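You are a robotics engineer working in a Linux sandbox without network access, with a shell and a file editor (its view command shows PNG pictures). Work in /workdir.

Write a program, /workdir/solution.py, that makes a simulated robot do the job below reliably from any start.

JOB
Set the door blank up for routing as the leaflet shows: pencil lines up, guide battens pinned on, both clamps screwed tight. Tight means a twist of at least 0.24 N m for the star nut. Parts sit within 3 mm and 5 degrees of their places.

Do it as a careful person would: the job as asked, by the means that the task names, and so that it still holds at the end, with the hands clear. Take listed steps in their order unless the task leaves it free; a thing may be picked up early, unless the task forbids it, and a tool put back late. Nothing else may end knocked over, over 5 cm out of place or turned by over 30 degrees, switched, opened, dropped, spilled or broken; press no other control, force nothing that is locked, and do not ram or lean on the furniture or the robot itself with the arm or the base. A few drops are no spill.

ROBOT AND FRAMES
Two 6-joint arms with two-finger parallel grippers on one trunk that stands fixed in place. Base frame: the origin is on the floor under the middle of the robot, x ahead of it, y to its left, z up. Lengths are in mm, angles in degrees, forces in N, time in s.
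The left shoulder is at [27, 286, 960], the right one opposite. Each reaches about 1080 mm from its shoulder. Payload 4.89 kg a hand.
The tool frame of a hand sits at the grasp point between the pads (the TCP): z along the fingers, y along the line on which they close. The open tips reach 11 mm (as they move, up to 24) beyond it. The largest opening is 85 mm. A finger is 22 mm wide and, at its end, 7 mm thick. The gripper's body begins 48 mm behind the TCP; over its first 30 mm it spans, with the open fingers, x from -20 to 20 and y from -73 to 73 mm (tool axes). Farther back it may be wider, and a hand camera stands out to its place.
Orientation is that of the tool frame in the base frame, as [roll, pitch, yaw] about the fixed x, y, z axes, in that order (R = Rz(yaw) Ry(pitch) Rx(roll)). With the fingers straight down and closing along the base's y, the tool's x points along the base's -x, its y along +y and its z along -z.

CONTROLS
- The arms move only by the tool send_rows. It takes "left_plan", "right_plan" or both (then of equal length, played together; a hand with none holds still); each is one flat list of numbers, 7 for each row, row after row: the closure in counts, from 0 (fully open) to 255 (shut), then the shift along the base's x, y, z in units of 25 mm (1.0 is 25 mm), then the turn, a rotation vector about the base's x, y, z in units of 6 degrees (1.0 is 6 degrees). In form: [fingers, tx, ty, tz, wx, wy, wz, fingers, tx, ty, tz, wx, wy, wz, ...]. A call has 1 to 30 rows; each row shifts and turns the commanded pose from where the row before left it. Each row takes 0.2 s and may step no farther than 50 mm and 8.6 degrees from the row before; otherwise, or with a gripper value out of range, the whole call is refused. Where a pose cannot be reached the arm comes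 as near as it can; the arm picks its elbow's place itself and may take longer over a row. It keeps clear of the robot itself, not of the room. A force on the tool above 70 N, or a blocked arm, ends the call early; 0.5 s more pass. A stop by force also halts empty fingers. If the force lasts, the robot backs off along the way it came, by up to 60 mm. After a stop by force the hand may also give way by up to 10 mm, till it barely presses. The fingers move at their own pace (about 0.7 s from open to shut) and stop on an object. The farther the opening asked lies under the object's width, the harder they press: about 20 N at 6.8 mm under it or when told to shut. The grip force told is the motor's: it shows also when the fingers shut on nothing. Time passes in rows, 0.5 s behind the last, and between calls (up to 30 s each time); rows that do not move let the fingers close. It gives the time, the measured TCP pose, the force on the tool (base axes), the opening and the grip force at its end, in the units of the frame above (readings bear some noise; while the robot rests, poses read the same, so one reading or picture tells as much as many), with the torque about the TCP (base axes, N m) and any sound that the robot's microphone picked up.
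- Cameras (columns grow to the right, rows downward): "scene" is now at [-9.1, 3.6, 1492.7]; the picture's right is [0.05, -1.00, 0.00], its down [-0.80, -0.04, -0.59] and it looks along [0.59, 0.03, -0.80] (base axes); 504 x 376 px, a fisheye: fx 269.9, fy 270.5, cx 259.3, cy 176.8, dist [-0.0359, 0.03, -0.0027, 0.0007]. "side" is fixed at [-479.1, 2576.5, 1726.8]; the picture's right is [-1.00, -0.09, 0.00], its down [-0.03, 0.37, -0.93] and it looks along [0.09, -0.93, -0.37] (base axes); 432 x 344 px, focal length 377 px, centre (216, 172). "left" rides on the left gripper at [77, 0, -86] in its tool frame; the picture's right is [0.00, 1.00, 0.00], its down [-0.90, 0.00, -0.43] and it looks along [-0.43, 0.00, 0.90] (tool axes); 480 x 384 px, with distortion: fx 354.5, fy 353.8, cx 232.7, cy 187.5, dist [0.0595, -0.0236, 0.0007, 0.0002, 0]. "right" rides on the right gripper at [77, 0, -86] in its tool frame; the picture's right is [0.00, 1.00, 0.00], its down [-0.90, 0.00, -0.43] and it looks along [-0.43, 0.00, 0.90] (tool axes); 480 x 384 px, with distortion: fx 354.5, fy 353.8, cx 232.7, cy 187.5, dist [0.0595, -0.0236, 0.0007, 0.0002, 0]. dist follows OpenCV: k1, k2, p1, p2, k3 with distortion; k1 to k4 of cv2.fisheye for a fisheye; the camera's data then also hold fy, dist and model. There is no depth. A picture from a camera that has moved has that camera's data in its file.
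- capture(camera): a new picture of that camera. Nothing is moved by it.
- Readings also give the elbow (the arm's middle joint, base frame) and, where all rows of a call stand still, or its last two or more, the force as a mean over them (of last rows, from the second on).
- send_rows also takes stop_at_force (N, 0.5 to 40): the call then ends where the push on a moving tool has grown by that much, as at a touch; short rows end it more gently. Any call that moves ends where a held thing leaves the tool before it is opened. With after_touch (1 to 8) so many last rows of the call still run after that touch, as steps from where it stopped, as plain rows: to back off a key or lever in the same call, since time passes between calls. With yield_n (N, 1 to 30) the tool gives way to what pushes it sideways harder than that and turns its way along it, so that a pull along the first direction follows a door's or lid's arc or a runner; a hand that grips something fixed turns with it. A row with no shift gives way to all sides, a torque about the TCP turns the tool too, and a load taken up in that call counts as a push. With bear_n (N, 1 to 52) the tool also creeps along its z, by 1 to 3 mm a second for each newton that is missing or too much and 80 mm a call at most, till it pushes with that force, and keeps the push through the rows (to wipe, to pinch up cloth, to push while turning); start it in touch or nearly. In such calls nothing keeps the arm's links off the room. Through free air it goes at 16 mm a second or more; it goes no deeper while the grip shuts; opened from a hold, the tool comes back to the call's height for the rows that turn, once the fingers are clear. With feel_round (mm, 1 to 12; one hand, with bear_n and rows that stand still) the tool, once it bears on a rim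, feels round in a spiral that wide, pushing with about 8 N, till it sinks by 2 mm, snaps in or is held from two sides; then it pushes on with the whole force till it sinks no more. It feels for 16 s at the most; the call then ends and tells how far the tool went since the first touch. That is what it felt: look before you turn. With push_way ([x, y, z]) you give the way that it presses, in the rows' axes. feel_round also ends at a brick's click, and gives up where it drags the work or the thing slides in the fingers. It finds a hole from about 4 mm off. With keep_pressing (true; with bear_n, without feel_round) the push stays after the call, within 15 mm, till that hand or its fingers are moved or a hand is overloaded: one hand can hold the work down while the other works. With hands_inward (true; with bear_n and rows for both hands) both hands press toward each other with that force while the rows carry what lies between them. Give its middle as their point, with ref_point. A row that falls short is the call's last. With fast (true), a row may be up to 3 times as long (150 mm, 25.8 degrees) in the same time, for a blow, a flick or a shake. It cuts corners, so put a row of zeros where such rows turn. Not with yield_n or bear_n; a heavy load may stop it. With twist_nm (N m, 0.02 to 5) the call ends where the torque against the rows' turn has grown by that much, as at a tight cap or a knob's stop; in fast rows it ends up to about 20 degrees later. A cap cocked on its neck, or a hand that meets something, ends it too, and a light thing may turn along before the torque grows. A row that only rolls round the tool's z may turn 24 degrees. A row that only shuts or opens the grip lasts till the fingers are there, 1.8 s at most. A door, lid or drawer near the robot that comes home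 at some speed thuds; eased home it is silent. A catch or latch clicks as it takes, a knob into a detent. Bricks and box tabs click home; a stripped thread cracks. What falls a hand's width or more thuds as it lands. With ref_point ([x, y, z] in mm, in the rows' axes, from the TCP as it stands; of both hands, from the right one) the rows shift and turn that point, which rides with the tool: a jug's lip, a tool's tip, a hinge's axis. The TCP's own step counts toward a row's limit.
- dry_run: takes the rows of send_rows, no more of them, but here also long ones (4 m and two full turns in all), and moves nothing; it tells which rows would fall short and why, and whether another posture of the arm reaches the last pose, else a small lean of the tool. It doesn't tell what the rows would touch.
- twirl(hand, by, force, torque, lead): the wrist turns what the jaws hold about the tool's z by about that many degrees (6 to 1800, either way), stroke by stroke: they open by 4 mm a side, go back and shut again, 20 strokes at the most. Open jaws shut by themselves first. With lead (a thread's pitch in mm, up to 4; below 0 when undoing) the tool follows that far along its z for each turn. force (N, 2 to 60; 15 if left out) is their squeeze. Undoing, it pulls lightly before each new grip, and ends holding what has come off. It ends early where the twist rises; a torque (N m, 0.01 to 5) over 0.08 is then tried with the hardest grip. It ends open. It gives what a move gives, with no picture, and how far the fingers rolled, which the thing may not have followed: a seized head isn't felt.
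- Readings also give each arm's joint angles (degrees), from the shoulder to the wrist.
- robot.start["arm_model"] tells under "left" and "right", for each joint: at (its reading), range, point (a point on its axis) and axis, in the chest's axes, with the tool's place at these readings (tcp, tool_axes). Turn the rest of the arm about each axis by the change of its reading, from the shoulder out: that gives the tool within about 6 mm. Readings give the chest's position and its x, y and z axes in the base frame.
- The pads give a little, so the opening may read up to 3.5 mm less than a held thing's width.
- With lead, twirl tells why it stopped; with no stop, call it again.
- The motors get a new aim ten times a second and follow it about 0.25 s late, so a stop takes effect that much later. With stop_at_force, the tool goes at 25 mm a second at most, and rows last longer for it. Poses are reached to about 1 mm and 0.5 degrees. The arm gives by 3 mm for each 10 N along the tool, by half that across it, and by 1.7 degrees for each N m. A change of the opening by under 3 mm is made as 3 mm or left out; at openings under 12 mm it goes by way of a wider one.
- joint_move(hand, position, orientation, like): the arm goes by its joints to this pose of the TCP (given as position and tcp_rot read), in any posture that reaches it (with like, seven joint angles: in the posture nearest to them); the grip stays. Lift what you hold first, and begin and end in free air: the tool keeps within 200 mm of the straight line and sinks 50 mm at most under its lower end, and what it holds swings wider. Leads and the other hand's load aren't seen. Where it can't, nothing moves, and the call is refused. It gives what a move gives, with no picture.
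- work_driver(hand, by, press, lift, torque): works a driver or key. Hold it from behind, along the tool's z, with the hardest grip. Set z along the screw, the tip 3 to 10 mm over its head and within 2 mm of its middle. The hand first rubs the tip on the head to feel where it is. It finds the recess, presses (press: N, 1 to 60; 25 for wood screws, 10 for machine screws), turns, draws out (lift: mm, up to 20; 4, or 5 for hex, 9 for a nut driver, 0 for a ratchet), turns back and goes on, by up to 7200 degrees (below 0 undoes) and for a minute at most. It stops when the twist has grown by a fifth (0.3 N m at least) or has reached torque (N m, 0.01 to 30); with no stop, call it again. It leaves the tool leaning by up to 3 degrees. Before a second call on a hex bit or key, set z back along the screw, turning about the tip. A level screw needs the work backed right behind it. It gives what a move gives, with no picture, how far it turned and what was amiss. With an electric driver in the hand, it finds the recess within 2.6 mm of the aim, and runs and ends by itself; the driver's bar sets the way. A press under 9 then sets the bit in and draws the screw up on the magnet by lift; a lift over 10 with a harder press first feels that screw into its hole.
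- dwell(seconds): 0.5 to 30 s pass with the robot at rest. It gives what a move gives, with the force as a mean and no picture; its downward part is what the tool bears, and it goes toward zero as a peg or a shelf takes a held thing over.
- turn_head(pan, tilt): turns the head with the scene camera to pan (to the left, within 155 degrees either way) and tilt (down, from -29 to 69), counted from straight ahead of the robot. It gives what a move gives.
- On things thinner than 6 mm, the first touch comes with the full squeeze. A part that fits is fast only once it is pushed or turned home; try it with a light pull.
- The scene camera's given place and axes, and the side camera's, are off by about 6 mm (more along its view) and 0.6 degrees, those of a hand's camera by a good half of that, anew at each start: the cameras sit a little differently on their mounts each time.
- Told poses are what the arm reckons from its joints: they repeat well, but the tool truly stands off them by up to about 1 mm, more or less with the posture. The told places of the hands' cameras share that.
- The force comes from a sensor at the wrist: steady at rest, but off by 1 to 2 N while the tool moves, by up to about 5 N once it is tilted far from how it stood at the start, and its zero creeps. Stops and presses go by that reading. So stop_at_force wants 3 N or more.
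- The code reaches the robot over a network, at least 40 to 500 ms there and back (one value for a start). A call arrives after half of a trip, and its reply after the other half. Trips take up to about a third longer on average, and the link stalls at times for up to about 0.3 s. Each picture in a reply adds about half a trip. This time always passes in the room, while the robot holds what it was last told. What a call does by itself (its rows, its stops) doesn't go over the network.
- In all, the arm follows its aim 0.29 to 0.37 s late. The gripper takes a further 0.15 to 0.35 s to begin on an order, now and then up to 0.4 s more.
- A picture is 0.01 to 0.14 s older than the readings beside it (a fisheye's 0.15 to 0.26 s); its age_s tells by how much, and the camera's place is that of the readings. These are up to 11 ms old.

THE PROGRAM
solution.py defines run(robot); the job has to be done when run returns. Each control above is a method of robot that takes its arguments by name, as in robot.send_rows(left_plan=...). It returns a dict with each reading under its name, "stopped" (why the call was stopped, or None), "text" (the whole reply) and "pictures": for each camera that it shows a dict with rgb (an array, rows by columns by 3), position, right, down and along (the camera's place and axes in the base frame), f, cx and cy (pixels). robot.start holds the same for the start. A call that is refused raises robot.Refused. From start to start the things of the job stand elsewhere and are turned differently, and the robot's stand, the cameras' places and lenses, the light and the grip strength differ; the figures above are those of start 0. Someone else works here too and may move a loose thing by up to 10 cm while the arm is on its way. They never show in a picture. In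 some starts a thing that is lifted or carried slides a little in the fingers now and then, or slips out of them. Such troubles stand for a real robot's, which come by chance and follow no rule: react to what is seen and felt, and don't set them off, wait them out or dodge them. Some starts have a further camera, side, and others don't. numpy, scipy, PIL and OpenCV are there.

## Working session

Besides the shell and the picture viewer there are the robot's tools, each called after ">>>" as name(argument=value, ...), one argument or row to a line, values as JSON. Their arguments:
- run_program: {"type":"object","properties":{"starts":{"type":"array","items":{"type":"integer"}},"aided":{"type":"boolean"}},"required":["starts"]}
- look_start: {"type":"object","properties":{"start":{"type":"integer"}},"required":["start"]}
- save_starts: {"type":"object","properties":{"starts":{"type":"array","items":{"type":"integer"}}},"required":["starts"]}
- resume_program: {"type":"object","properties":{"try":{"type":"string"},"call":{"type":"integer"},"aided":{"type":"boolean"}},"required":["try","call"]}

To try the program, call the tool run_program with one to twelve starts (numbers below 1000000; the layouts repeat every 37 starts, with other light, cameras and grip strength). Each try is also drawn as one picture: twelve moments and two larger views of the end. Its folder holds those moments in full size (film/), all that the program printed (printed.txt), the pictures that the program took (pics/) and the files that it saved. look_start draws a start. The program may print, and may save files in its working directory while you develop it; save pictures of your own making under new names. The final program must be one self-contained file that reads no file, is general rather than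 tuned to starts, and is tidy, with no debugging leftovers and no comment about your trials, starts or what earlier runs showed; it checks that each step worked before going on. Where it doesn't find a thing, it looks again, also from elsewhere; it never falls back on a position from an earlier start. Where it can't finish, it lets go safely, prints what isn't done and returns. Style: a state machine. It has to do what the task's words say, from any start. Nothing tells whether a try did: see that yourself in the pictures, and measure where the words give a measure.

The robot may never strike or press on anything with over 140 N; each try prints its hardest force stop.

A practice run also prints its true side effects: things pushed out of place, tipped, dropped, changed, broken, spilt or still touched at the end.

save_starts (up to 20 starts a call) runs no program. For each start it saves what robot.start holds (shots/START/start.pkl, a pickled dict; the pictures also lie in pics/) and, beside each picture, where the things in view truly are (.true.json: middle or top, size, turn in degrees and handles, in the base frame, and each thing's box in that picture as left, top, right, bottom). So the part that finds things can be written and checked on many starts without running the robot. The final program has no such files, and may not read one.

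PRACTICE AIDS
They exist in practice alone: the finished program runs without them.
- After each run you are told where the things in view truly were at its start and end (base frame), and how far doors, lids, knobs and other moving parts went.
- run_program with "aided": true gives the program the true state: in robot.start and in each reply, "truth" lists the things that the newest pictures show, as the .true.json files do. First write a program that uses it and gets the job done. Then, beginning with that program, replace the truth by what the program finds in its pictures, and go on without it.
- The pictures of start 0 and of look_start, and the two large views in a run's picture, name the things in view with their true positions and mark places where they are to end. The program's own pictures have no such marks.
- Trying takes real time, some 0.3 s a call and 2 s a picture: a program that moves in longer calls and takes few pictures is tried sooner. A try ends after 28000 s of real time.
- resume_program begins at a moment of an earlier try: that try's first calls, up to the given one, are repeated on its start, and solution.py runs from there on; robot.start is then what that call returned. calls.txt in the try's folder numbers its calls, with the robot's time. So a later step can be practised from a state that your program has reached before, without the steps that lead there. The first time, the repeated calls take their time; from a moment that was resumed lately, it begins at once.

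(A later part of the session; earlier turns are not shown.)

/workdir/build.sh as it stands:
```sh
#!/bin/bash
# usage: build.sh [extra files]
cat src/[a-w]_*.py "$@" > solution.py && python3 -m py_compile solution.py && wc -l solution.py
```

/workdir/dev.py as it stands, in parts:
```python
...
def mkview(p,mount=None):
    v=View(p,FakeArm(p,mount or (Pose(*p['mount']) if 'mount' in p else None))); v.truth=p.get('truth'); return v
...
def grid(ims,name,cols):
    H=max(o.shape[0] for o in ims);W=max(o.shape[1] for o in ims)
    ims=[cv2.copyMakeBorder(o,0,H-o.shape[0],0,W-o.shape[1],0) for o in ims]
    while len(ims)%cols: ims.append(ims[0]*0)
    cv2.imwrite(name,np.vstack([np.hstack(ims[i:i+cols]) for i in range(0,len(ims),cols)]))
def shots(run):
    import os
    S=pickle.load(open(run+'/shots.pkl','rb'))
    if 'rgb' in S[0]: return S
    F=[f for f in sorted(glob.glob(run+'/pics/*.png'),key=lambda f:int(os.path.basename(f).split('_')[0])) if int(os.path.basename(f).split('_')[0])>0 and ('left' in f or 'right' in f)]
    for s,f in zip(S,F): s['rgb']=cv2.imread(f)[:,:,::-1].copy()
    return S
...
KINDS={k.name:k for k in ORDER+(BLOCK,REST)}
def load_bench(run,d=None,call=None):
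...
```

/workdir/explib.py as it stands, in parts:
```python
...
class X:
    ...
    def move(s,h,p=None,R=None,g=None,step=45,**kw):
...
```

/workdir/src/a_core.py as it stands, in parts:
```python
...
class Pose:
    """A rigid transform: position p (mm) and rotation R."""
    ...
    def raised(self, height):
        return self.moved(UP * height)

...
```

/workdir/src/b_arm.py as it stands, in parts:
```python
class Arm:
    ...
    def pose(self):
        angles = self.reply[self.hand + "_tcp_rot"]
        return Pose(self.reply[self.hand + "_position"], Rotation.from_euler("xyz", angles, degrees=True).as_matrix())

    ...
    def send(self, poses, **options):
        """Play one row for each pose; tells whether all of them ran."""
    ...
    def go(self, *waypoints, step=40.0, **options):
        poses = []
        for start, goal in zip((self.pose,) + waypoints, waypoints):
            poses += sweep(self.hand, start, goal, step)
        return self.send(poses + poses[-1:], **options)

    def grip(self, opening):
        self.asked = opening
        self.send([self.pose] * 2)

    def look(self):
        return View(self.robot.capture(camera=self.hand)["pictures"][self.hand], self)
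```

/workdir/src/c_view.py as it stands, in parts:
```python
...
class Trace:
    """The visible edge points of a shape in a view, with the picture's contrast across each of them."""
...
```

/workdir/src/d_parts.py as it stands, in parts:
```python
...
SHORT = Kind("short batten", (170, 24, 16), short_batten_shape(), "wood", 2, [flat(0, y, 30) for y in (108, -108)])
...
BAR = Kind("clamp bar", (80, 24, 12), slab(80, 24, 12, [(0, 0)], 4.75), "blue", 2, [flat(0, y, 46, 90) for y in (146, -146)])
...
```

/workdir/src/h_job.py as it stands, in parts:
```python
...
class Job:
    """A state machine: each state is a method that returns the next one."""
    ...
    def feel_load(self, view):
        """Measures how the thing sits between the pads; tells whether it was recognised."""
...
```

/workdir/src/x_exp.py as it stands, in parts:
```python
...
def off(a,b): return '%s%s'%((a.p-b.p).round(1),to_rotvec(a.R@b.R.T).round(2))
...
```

```bash
cd /workdir; cat runs/008_start0/log.txt | cut -c1-1800 | head -9
```

```text
[choose@266] right short batten at (862.5, -536.6, 740.3; yaw 107.02, lean 0.00) [-72.98 8. -0. ] cost 0.8 (0.0, -108.0, 30.0; yaw 0.00, lean 0.00); [approach] #0; #1; short batten at (862.7, -536.6, 739.6; yaw 107.04, lean 0.00) [0.15 -0.04 -0.22] [-72.96 8. -0. ] 42.00; [grasp] at [0. -0.6 0.1][0.09 -0.28 0.21]; width 24.00 [0.1 -1.4 1.7]; [carry] #2; in hand [-0.1 0.1 -0.5][0.29 -0. -0.17] 0.93; [seat] #3; in hand [-0.4 -0.2 -0.6][-0.12 0.84 -0.19] 0.95; jig [-0.3 0.1 0.2][0. 0. 0.01] 0.93; 6 True [-0.5 0.6 1. ][0.06 0.11 -0.32] [0.5 0.3 2.7]; 0 False [0.2 -0.4 6. ][-0.03 -0.49 0.06] [-0.3 -1.1 1.5]; felt None [0.8 -0.4 1.2][0.07 -0.19 -0.12] [1.5 -2.9 5.2]; 0 True [0.6 -0.1 1.1][-0.03 -0.09 0.16] [2.6 -3.1 6.6]; #4; in hand [0.3 -0. 1. ][0.08 -1.79 0.21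] 0.98; miss True [0.32 -0.14 -0.71] [1.12 1.01 5.03]; SETBACK the short batten caught on its way in; #5; in hand [-0.1 0. 0. ][-0.01 0.01 -0.02] 0.97; jig [-0.4 0.1 -0.2][0. 0. 0.] 0.94; 6 True [-0.8 -0.8 0.6][-0.07 -0.17 0.05] [0.7 0.4 0.6]; 0 True [0.6 0.4 1.5][0.53 -0.47 0.03] [0.3 -0.5 3.5]; felt None [0.1 -0.7 -1.8][-0.17 0.43 -0.16] [0.2 -1.6 4.1]; 0 True [-0.2 0.3 -1.5][-0.17 0.13 -0.16] [-0.5 -1.7 0.4]; #6; in hand [-1. -0.1 -0.1][0.15 1.77 -0.22] 0.99; miss True [-1.33 0.08 -4.53] [-0.56 1.12 1.12]; [release] [check] #7; CHECK short batten [-0.3 1.4 0.4][-0.4 1.14 -0.12] 1.00; 
[choose@297] left guide pin at (623.3, 90.7, 746.9; yaw 124.25, lean 93.17) [-55.75 -48.17 0. ] cost 0.0 (73.0, -108.0, 46.0; yaw 0.00, lean 0.00); [approach] #8; #9; guide pin at (623.6, 90.7, 747.8; yaw -55.99, lean 88.01) [-0.34 0.49 1.85] [-55.99 -43.01 0. ] 32; [grasp] at [0.2 -0.1 0.3][0.08 0.05 -0.01]; width 13.90 [0.3 1. 1.2]; [carry] #10; in hand [0.1 0.6 0.1][1.63 1.11 -0.94] 0.77; [seat] #11; in hand [-4.9 1.9 0.4][1.46 3.03 -0.08] 0.71; jig [0.1 0.1 -0.1][0. 0. -0.04] 0.92; 11 False [0.2 0.2 14.7][-0.21 -0.24 -0.12] [0.2 -0.9 0. ]; felt None [-0.1 -0.1 13.9][-0.09 -0.28 0.33] [0.2 0.3 4.7]; 11 False [-0.2 0. 12.4][0.04 0.31 0.16] [-0.4 -0.8 -1.7]; felt None [-0.4 -0.5 6.5][-0.1 -0.49 -0.29] [-0.1 -1.8 3.4]; 11 False [0. -0.1 6. ][0.06 -0.23 -0.31] [-0.4 -0.7 -0.4]; #12; in hand [-2.6 0.3 0.7][-0.01 1.64 -0.02] 0.47; miss False [0.03 -0.17 6. ] [0.26 -0. 6.09]; [release] [push_home] #13; pushed True [0.23 0.28 -3.92] [-0.6 -1.1 -1. ]; [check] #14; CHECK guide pin [0.4 1.8 -0.1][0.02 0.03 0. ] 0.24; 
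[choose@326] left guide pin at (761.5, 488.9, 747.7; yaw 109.14, lean 84.79) [109.14 -39.79 0. ] cost 0.1 (73.0, 108.0, 46.0; yaw 0.00, lean 0.00); [approach] #15; #16; guide pin at (761.4, 488.5, 747.6; yaw 107.43, lean 88.03) [-0.37 0.79 -0.86] [107.43 -43.03 0. ] 32; [grasp] at [-0.3 -0.1 -0.2][0.07 -0.13 -0.19]; width 13.90 [0.4 -0.9 -0.9]; [carry] #17; in hand [-0.9 -0.3 3.8][-3.23 -0.7 -0.15] 0.56; [seat] #18; in hand [2.2 -2.5 -0.4][-1.25 0.54 -0.09] 0.77; jig [-0.1 -0.1 0.1][0. 0. 0.05] 0.76; 11 True [-0.7 0.1 -0.4][0.24 -0.24 0.04] [-1.2 -0.5 -0.5]; #19; in hand [-2.1 0.9 0.1][-0.08 1.12 0.16] 0.61; miss True [-3.34 0.03 -0.29] [-2.73 0.16 -0.05]; [release] [push_home] #20; pushed True [-0.06 0.37 -1.05] [-0.6 -1.1 3.9]; [check] #21; CHECK guide pin [0.1 -0.6 1.3][-0.1 -0.53 -0. ] 1.00; 
[choose@350] left guide pin at (625.3, 348.9, 747.7; yaw -84.57, lean 92.95) [5.43 -0. -2.95] cost 4.6 None; [approach] #22; #23; guide pin at (624.9, 349.4, 748.0; yaw 96.09, lean 88.49) [0.14 -0.5 -0.16] [6.09 -0. 1.51] 58; [grasp] at [0.1 1. 0.7][0.1 -0.09 -0.19]; width 40.00 [0. -0.2 -0.7]; [carry] [lay_down] [let_go] 
[choose@362] right guide pin at (666.1, -39.6, 747.4; yaw 90.00, lean 90.00) [90. -45. -0.] cost 0.1 (-73.0, -108.0, 46.0; yaw 0.00, lean 0.00); [approach] #24; #25; SETBACK the guide pin has moved; 
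[choose@368] right guide pin at (664.4, -40.1, 747.6; yaw 93.12, lean 85.96) [93.12 -40.96 -0. ] cost 0.1 (-73.0, -108.0, 46.0; yaw 0.00, lean 0.00); [approach] #26; #27; SETBACK the guide pin has moved; 
[choose@373] right guide pin at (664.6, -40.0, 747.6; yaw 93.14, lean 85.28) [93.14 -40.28 -0. ] cost 0.1 (-73.0, -108.0, 46.0; yaw 0.00, lean 0.00); [approach] #28; #29; SETBACK the guide pin has moved; 
[choose@378] right guide pin at (664.8, -40.2, 747.7; yaw 92.87, lean 85.33) [92.87 -40.33 0. ] cost 0.1 (-73.0, -108.0, 46.0; yaw 0.00, lean 0.00); [approach] #30; #31; SETBACK the guide pin has moved; 
```

```bash
cd /workdir; cat > ov.py <<'E'
# usage: ov.py run "idx" cols scale  -- pictures with the models (held, things) drawn
import sys
exec(open('dev.py').read())
R=sys.argv[1]; S=shots(R); out=[]; f=float(sys.argv[4])
for i in eval(sys.argv[2]):
    s=S[i]; v=mkview(s); j=s['job']; items=[]
    if j['jig'] is not None and len(sys.argv)<6:
        b=load_bench(R,j); items=[t.model for t in b.things if t.kind.name==j['kind']]
        if j['held'] is not None: items=[(KINDS[j['kind']].shape,v.tool*Pose(*j['held']))]
    im=cv2.resize(v.rgb.astype(np.uint8)[:,:,::-1],None,fx=f,fy=f,interpolation=cv2.INTER_CUBIC)
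    for sh,p in items:
        for u in Trace(v,sh,p).pixels: im[tuple(((u[::-1]+.5)*f-.5).round().astype(int))]=(0,255,0)
    im=im[::-1,::-1].copy(); cv2.putText(im,'%d %s'%(i,s['tag']),(5,20),0,0.6,(0,255,255),2); out.append(im)
grid(out,'v/a.png',int(sys.argv[3]))
E
ls runs/008_start0/pics | head -5; python3 ov.py runs/008_start0 "[9,10,11,12,13,14,18,19,25]" 3 1.3
```

```text
305_right.json
305_right.png
308_right.json
308_right.png
310_right.json
```

View /workdir/v/a.png

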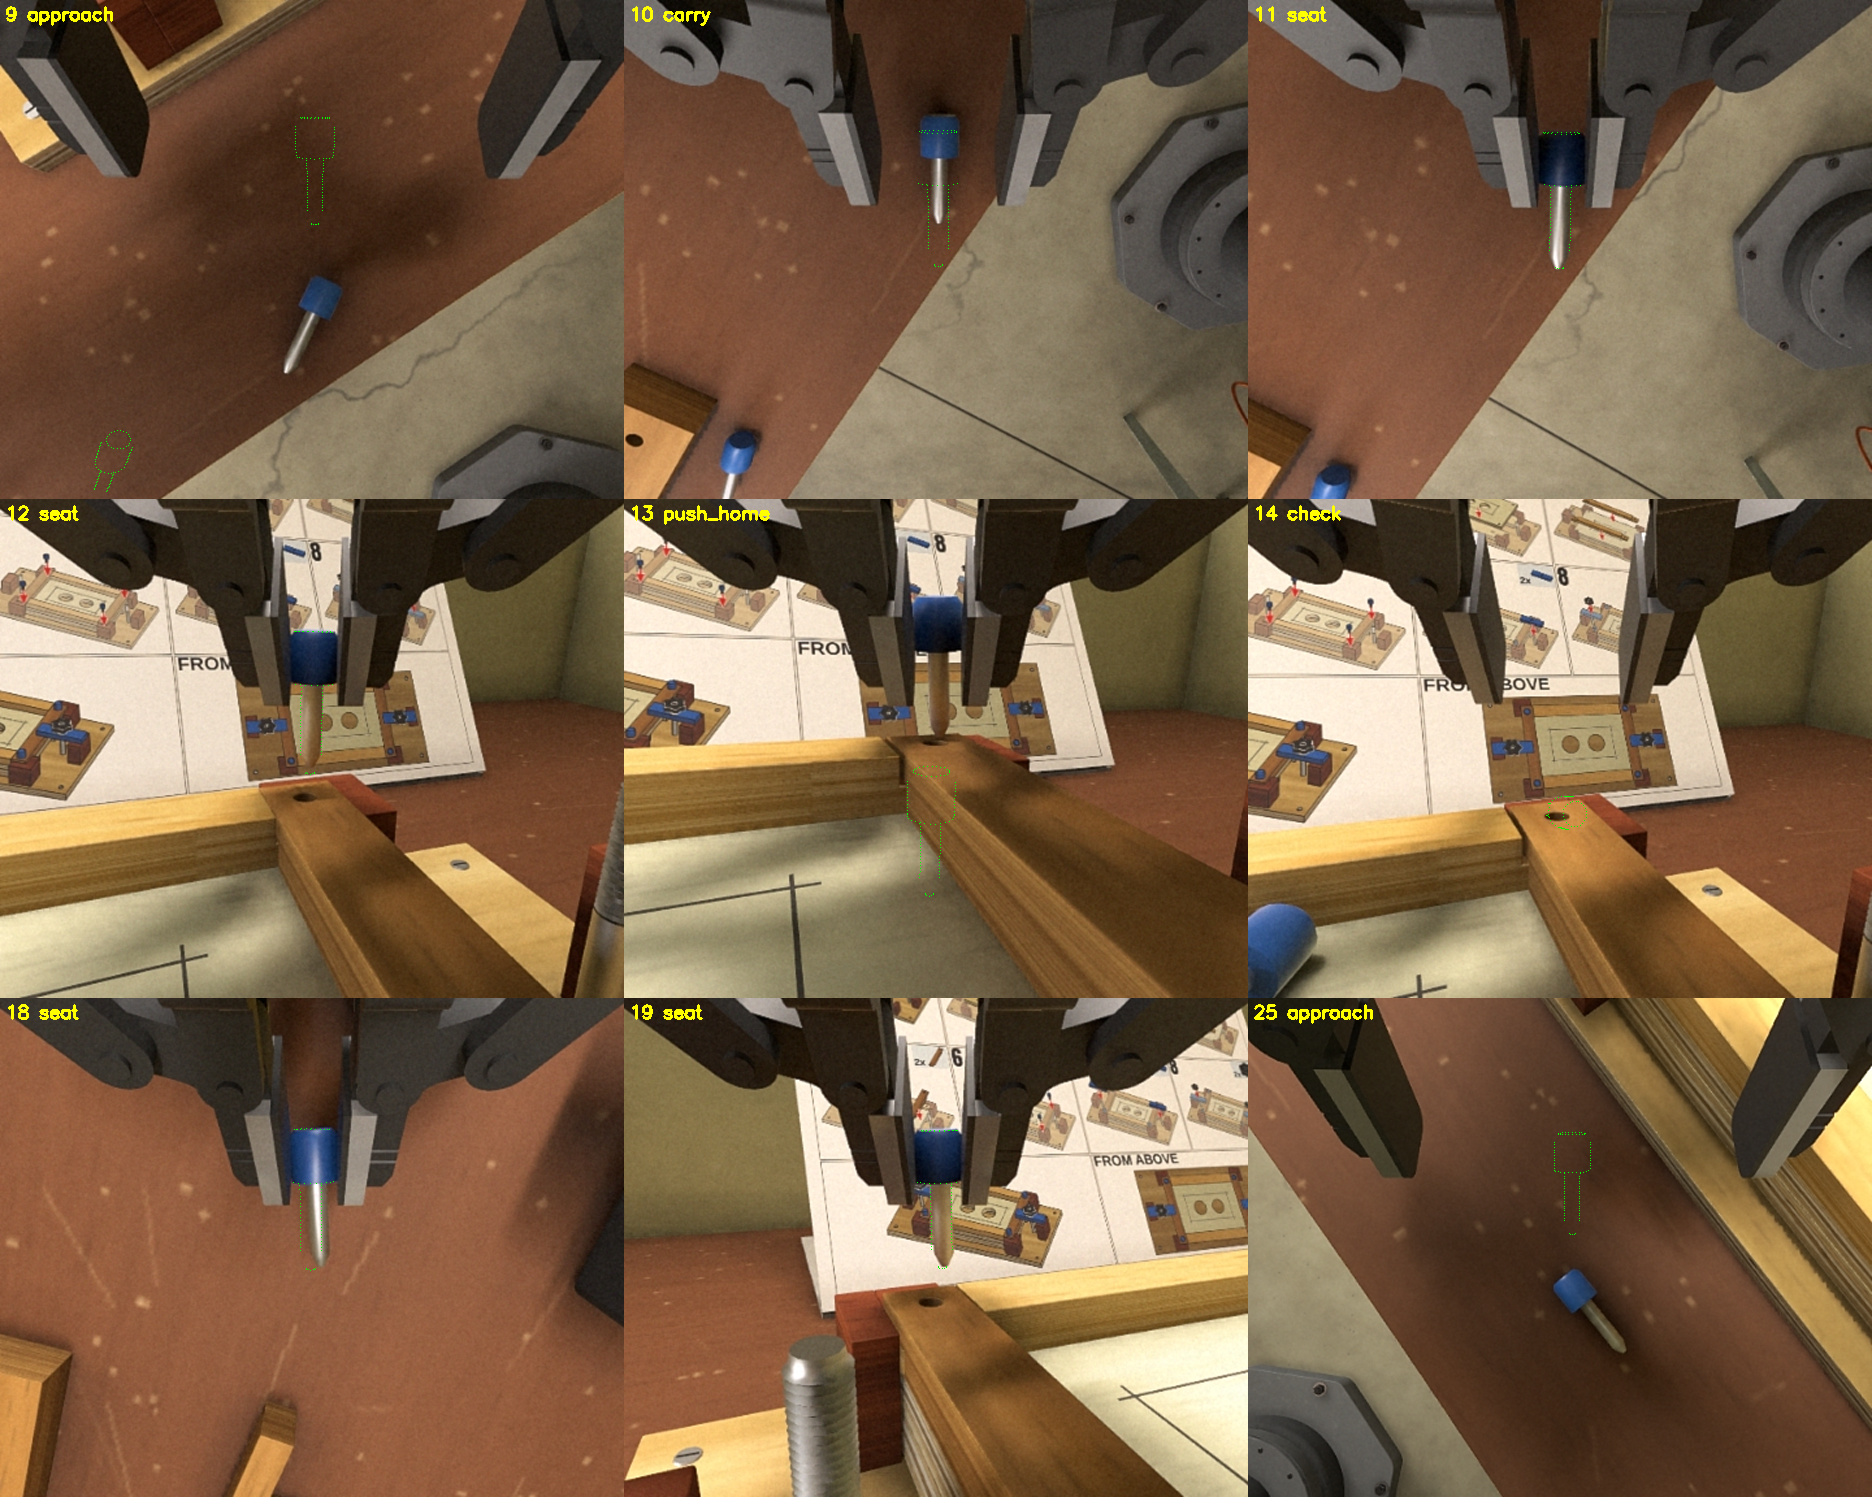

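```bash
cd /workdir; sed -i 's/for s,f in zip(S,F): s/for s,f in zip(S,F[len(F)-len(S):]): s/' dev.py; cat > crop.py <<'E'
# usage: crop.py run "idx" cols scale x0 y0 x1 y1 (in the upright picture) [noover]
import sys
exec(open('dev.py').read())
R=sys.argv[1]; S=shots(R); out=[]; f=float(sys.argv[4]); x0,y0,x1,y1=[int(int(a)*f) for a in sys.argv[5:9]]
for i in eval(sys.argv[2]):
    s=S[i]; v=mkview(s); j=s['job']; items=[]
    if j['jig'] is not None and len(sys.argv)<10:
        b=load_bench(R,j); items=[t.model for t in b.things if t.kind.name==j['kind'] or t.seat is not None and t.kind in (SHORT,BAR)]
        if j['held'] is not None: items+=[(KINDS[j['kind']].shape,v.tool*Pose(*j['held']))]
    im=cv2.resize(v.rgb.astype(np.uint8)[:,:,::-1],None,fx=f,fy=f,interpolation=cv2.INTER_CUBIC)
    for sh,p in items:
        for u in Trace(v,sh,p).pixels: cv2.circle(im,tuple(((u+.5)*f-.5).round().astype(int)),1,(0,255,0),-1)
    im=im[::-1,::-1][y0:y1,x0:x1].copy(); cv2.putText(im,'%d %s'%(i,s['tag']),(5,20),0,0.6,(0,255,255),2); out.append(im)
grid(out,'v/a.png',int(sys.argv[3]))
E
python3 crop.py runs/008_start0 "[9,10,11,12,17,18,19,20,25,27]" 5 3.2 190 70 290 270
```

```text
(no output)
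```

View /workdir/v/a.png

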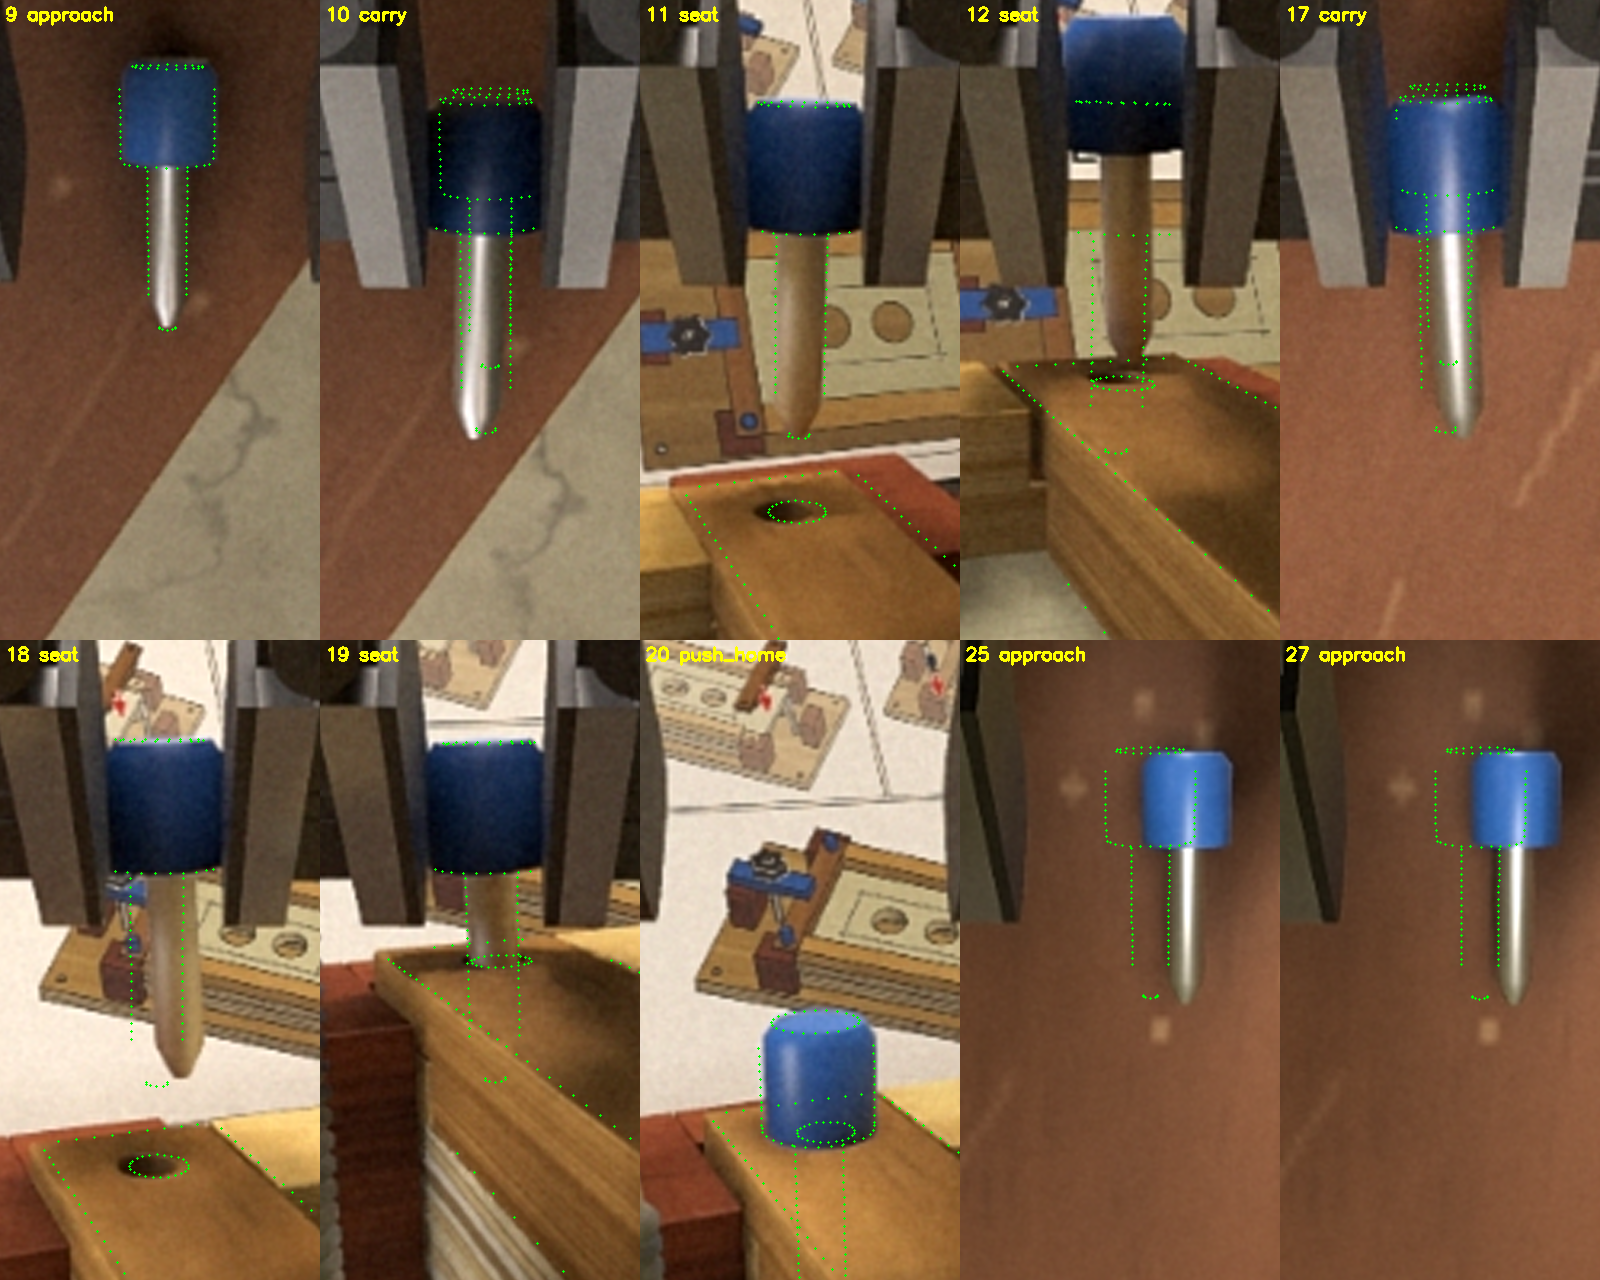

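```bash
cd /workdir; grep -n -i "grasp_force\|grip(" exp*.py explib.py | head -20; grep -h -i "grip\|grasp" runs/00[3-5]*/printed.txt | cut -c1-220 | head -20
```

```text
exp3.py:26:        R.set_opening(w); print(w,R.counts,R.opening,R.reply['right_grasp_force'],R.force)
left_gripper_width: 85.2
left_grasp_force: 0.1
right_gripper_width: 85.2
right_grasp_force: 0.0
dict_keys(['stopped', 'text', 'clock', 'left_position', 'left_tcp_rot', 'left_contact_force', 'left_torque', 'left_gripper_width', 'left_grasp_force', 'left_joint angles', 'left_elbow', 'right_position', 'right_tcp_rot',
left_gripper_width: 85.2
left_grasp_force: 0.0
right_gripper_width: 0.0
right_grasp_force: 14.6
left_gripper_width: 0.0
left_grasp_force: 14.1
right_gripper_width: 85.2
right_grasp_force: 0.1
```

```bash
cd /workdir; python3 crop.py runs/008_start0 "[3,4,5,6]" 4 2.4 150 100 350 384; cp v/a.png v/b.png; python3 ov.py runs/008_start0 "[7]" 1 2.5; python3 -c "
import cv2,numpy as np
a=cv2.imread('v/b.png');b=cv2.imread('v/a.png'); b=cv2.copyMakeBorder(b,0,0,0,a.shape[1]-b.shape[1],0); cv2.imwrite('v/a.png',np.vstack([a,b]))"
```

```text
(no output)
```

View /workdir/v/a.png

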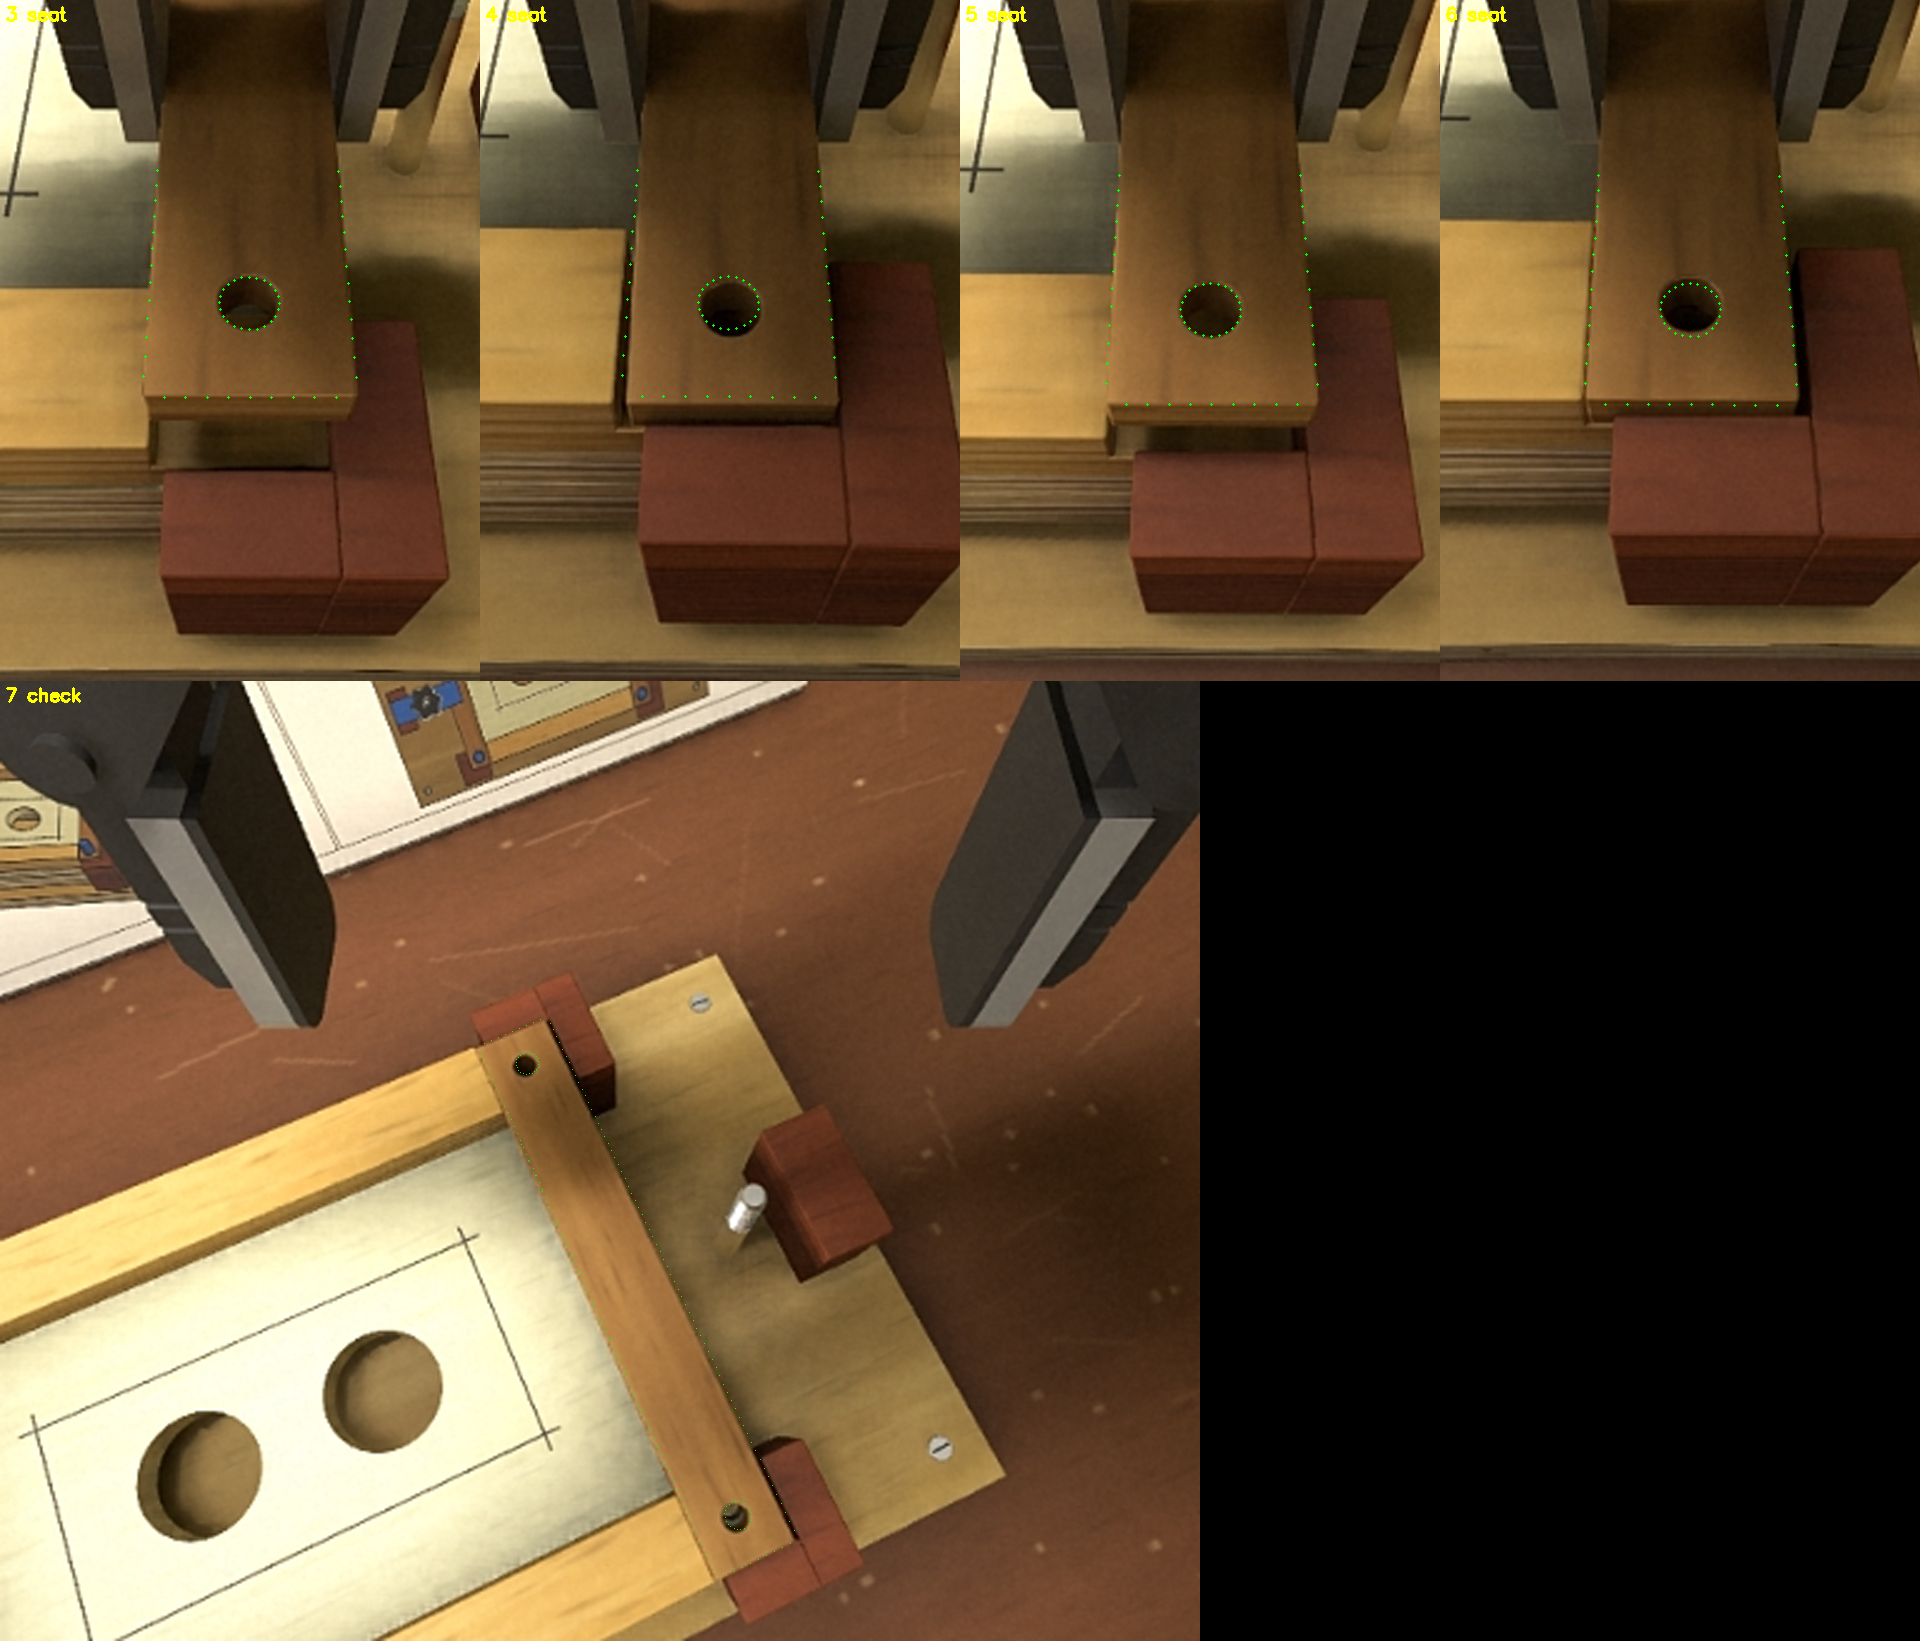

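```bash
cd /workdir; python3 - <<'E'
exec(open('dev.py').read())
S=shots('runs/008_start0')
for i in (3,4,5,6,7,11,12,14):
    print(i,[(t['centre'],t['tilt'],t['foot_top_z']) for t in S[i]['truth'] if t['name'].startswith('short') and t['centre'][1]<-100])
E
cat > src/z_try.py <<'E'
def _exp_carry(self):
    arm=self.arm; move=self.move
    for under in (3,6,10,16,22,24):
        arm.grip(24-under); arm.send([arm.pose]*3); print(under,arm.opening,arm.reply[arm.hand+'_grasp_force'])
    for under in (10,23):
      arm.grip(24-under)
      self.feel_load(arm.look()); base=move.tool
      arm.go(base.raised(3),step=6.0)
      for d in (1,-1,-2,-3,-4,-6,-8):
        arm.send([base.raised(d)]*4); print(d,off(arm.pose,base),arm.force,arm.reply[arm.hand+'_torque'],arm.opening)
        if arm.pose.p[2]<base.p[2]-1.4: break
      arm.go(base.raised(30)); self.feel_load(arm.look())
    print(arm.reply['text'])
    return None
Job.carry=_exp_carry; _exp_carry.__name__='carry'
E
./build.sh src/x_exp.py src/y_resume.py src/z_try.py
```

```text
3 [([840.0, -149.0, 812.0], 0, [804.0, 820.0])]
4 [([840.0, -147.0, 797.0], 3, [785.0, 810.0])]
5 [([839.0, -148.0, 808.0], 1, [799.0, 817.0])]
6 [([840.0, -147.0, 793.0], 0, [785.0, 802.0])]
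7 [([840.0, -147.0, 793.0], 0, [785.0, 801.0])]
11 [([840.0, -147.0, 793.0], 0, [785.0, 801.0])]
12 [([840.0, -148.0, 793.0], 0, [785.0, 801.0])]
14 [([840.0, -148.0, 793.0], 0, [785.0, 801.0])]
1570 solution.py
```

>>> resume_program(
  try="007_start0",
  call=265,
  aided=true,
)

```text
start 0: the program ran to its end; ended at 503 s after 42 calls; force stops 0; side effects: rout short1 is still touched; picture: runs/009_start0/film.png
truly, at the start (base frame, mm): door blank middle [858.0, 323.0, 768.0], turned -5.0 degrees; guide pin middle [765.0, 483.0, 747.0], turned -157.0 degrees; guide pin middle [627.0, 273.0, 747.0], turned 13.0 degrees; guide pin middle [620.0, 96.0, 747.0], turned 32.0 degrees; guide pin middle [627.0, 343.0, 747.0], turned -170.0 degrees; backing strip middle [694.0, 86.0, 749.0], turned -84.0 degrees; long guide batten middle [910.0, -269.0, 748.0], turned -5.0 degrees; short guide batten middle [936.0, -402.0, 748.0], turned -90.0 degrees; clamp bar middle [992.0, -496.0, 746.0], turned 104.0 degrees; backing strip middle [675.0, -249.0, 749.0], turned -87.0 degrees; long guide batten middle [846.0, -336.0, 748.0], turned -6.0 degrees; short guide batten middle [863.0, -536.0, 748.0], turned -163.0 degrees; clamp bar middle [671.0, -565.0, 746.0], turned -178.0 degrees; star nut middle [626.0, -415.0, 750.0], turned -157.0 degrees; star nut middle [734.0, -429.0, 750.0], turned -133.0 degrees; guide pin block middle [670.0, 315.0, 751.0], turned -90.0 degrees
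truly, at the end (base frame, mm): door blank middle [840.0, -40.0, 779.0], turned -90.0 degrees; guide pin middle [765.0, 483.0, 747.0], turned -157.0 degrees; guide pin middle [627.0, 273.0, 747.0], turned 13.0 degrees; guide pin middle [620.0, 96.0, 747.0], turned 32.0 degrees; guide pin middle [627.0, 343.0, 747.0], turned -170.0 degrees; backing strip middle [783.0, -40.0, 764.0], turned -90.0 degrees; long guide batten middle [768.0, -41.0, 793.0], turned 90.0 degrees; short guide batten middle [840.0, 69.0, 793.0], turned -90.0 degrees; clamp bar middle [992.0, -496.0, 746.0], turned 104.0 degrees; long guide batten middle [913.0, -40.0, 793.0], turned 90.0 degrees; short guide batten middle [861.0, -536.0, 771.0], turned -163.0 degrees; clamp bar middle [671.0, -565.0, 746.0], turned -178.0 degrees; star nut middle [626.0, -415.0, 750.0], turned -157.0 degrees; star nut middle [734.0, -429.0, 750.0], turned -133.0 degrees; guide pin block middle [670.0, 315.0, 751.0], turned -90.0 degrees
3 24.0 18.9
6 24.0 18.8
10 24.0 19.2
16 24.0 19.2
22 24.0 19.0
24 24.0 18.7
1 [-0.1  0.   0.9][0.07 0.12 0.14] [ 1.2 -1.3  0.7] [0.22, 0.16, 0.0] 24.0
-1 [-0.2 -0.1 -0.1][-0.1  -0.03  0.16] [ 1.1 -0.9  3.4] [0.11, 0.14, -0.03] 24.0
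-2 [-0.1  0.  -0.2][-0.07 -0.12  0.07] [ 1.  -0.9  5.3] [0.12, 0.16, -0.04] 24.0
-3 [ 0.2  0.  -0.3][-0.16 -0.15 -0.33] [-0.1 -0.9 10.8] [0.15, 0.25, 0.03] 24.0
-4 [ 0.6  0.  -1.6][ 0.12 -0.07 -0.03] [ 0.6 -1.3 15.4] [0.15, 0.22, -0.09] 24.0
1 [0.  0.3 1.2][-0.07 -0.12  0.17] [ 1.6 -1.3  0.6] [0.2, 0.24, 0.0] 24.0
-1 [ 0.2 -0.6 -0.9][ 0.44 -0.07 -0.42] [ 0.6 -1.6  1.1] [0.19, 0.11, 0.0] 24.0
-2 [ 0.3 -0.5 -1.2][-0.02  0.41  0.1 ] [ 1.3 -1.9  3. ] [0.34, 0.15, -0.01] 24.0
-3 [ 0.4  0.3 -1.4][ 0.03 -0.09  0.17] [-0.2 -2.9  6.8] [0.28, 0.18, 0.0] 24.0
-4 [ 0.3  0.3 -1.4][-0.01 -0.31  0.1 ] [ 0.8 -1.4 10.3] [0.27, 0.13, 0.01] 24.0
-6 [ 0.5  0.3 -2.3][-0.19 -0.06 -0.34] [-1.  -0.7 18.1] [0.17, 0.19, 0.05] 24.0
clock: 503.2
left_position: [480.3, 420.2, 1120.6]
left_tcp_rot: [-179.9, 0.0, -179.9]
left_contact_force: [0.1, -0.1, -1.4]
left_torque: [0.02, 0.0, 0.0]
left_gripper_width: 85.2
left_grasp_force: 0.0
left_joint angles: [-18.7, -12.7, 0.0, 104.5, 91.7, 89.9, -18.6]
left_elbow: [-25.8, 383.0, 1374.8]
right_position: [851.4, -505.4, 788.0]
right_tcp_rot: [-179.8, 8.0, 107.2]
right_contact_force: [1.3, -1.2, 0.6]
right_torque: [0.2, 0.18, -0.03]
right_gripper_width: 24.0
right_grasp_force: 19.1
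right_joint angles: [-13.7, 52.2, 0.0, 68.5, 124.6, 97.0, 58.8]
right_elbow: [388.0, -493.2, 1220.9]
right joints allow a turn about the tool's z of: [110.0, -230.0]
chest position: [-0.2, -0.0, 959.9]
chest axes: [[1.0, 0.0, 0.0], [0.0, 1.0, 0.0], [0.0, 0.0, 1.0]]
head pan, tilt: [2.7, 53.6]
seated 6 calls 307 real 78 []
```

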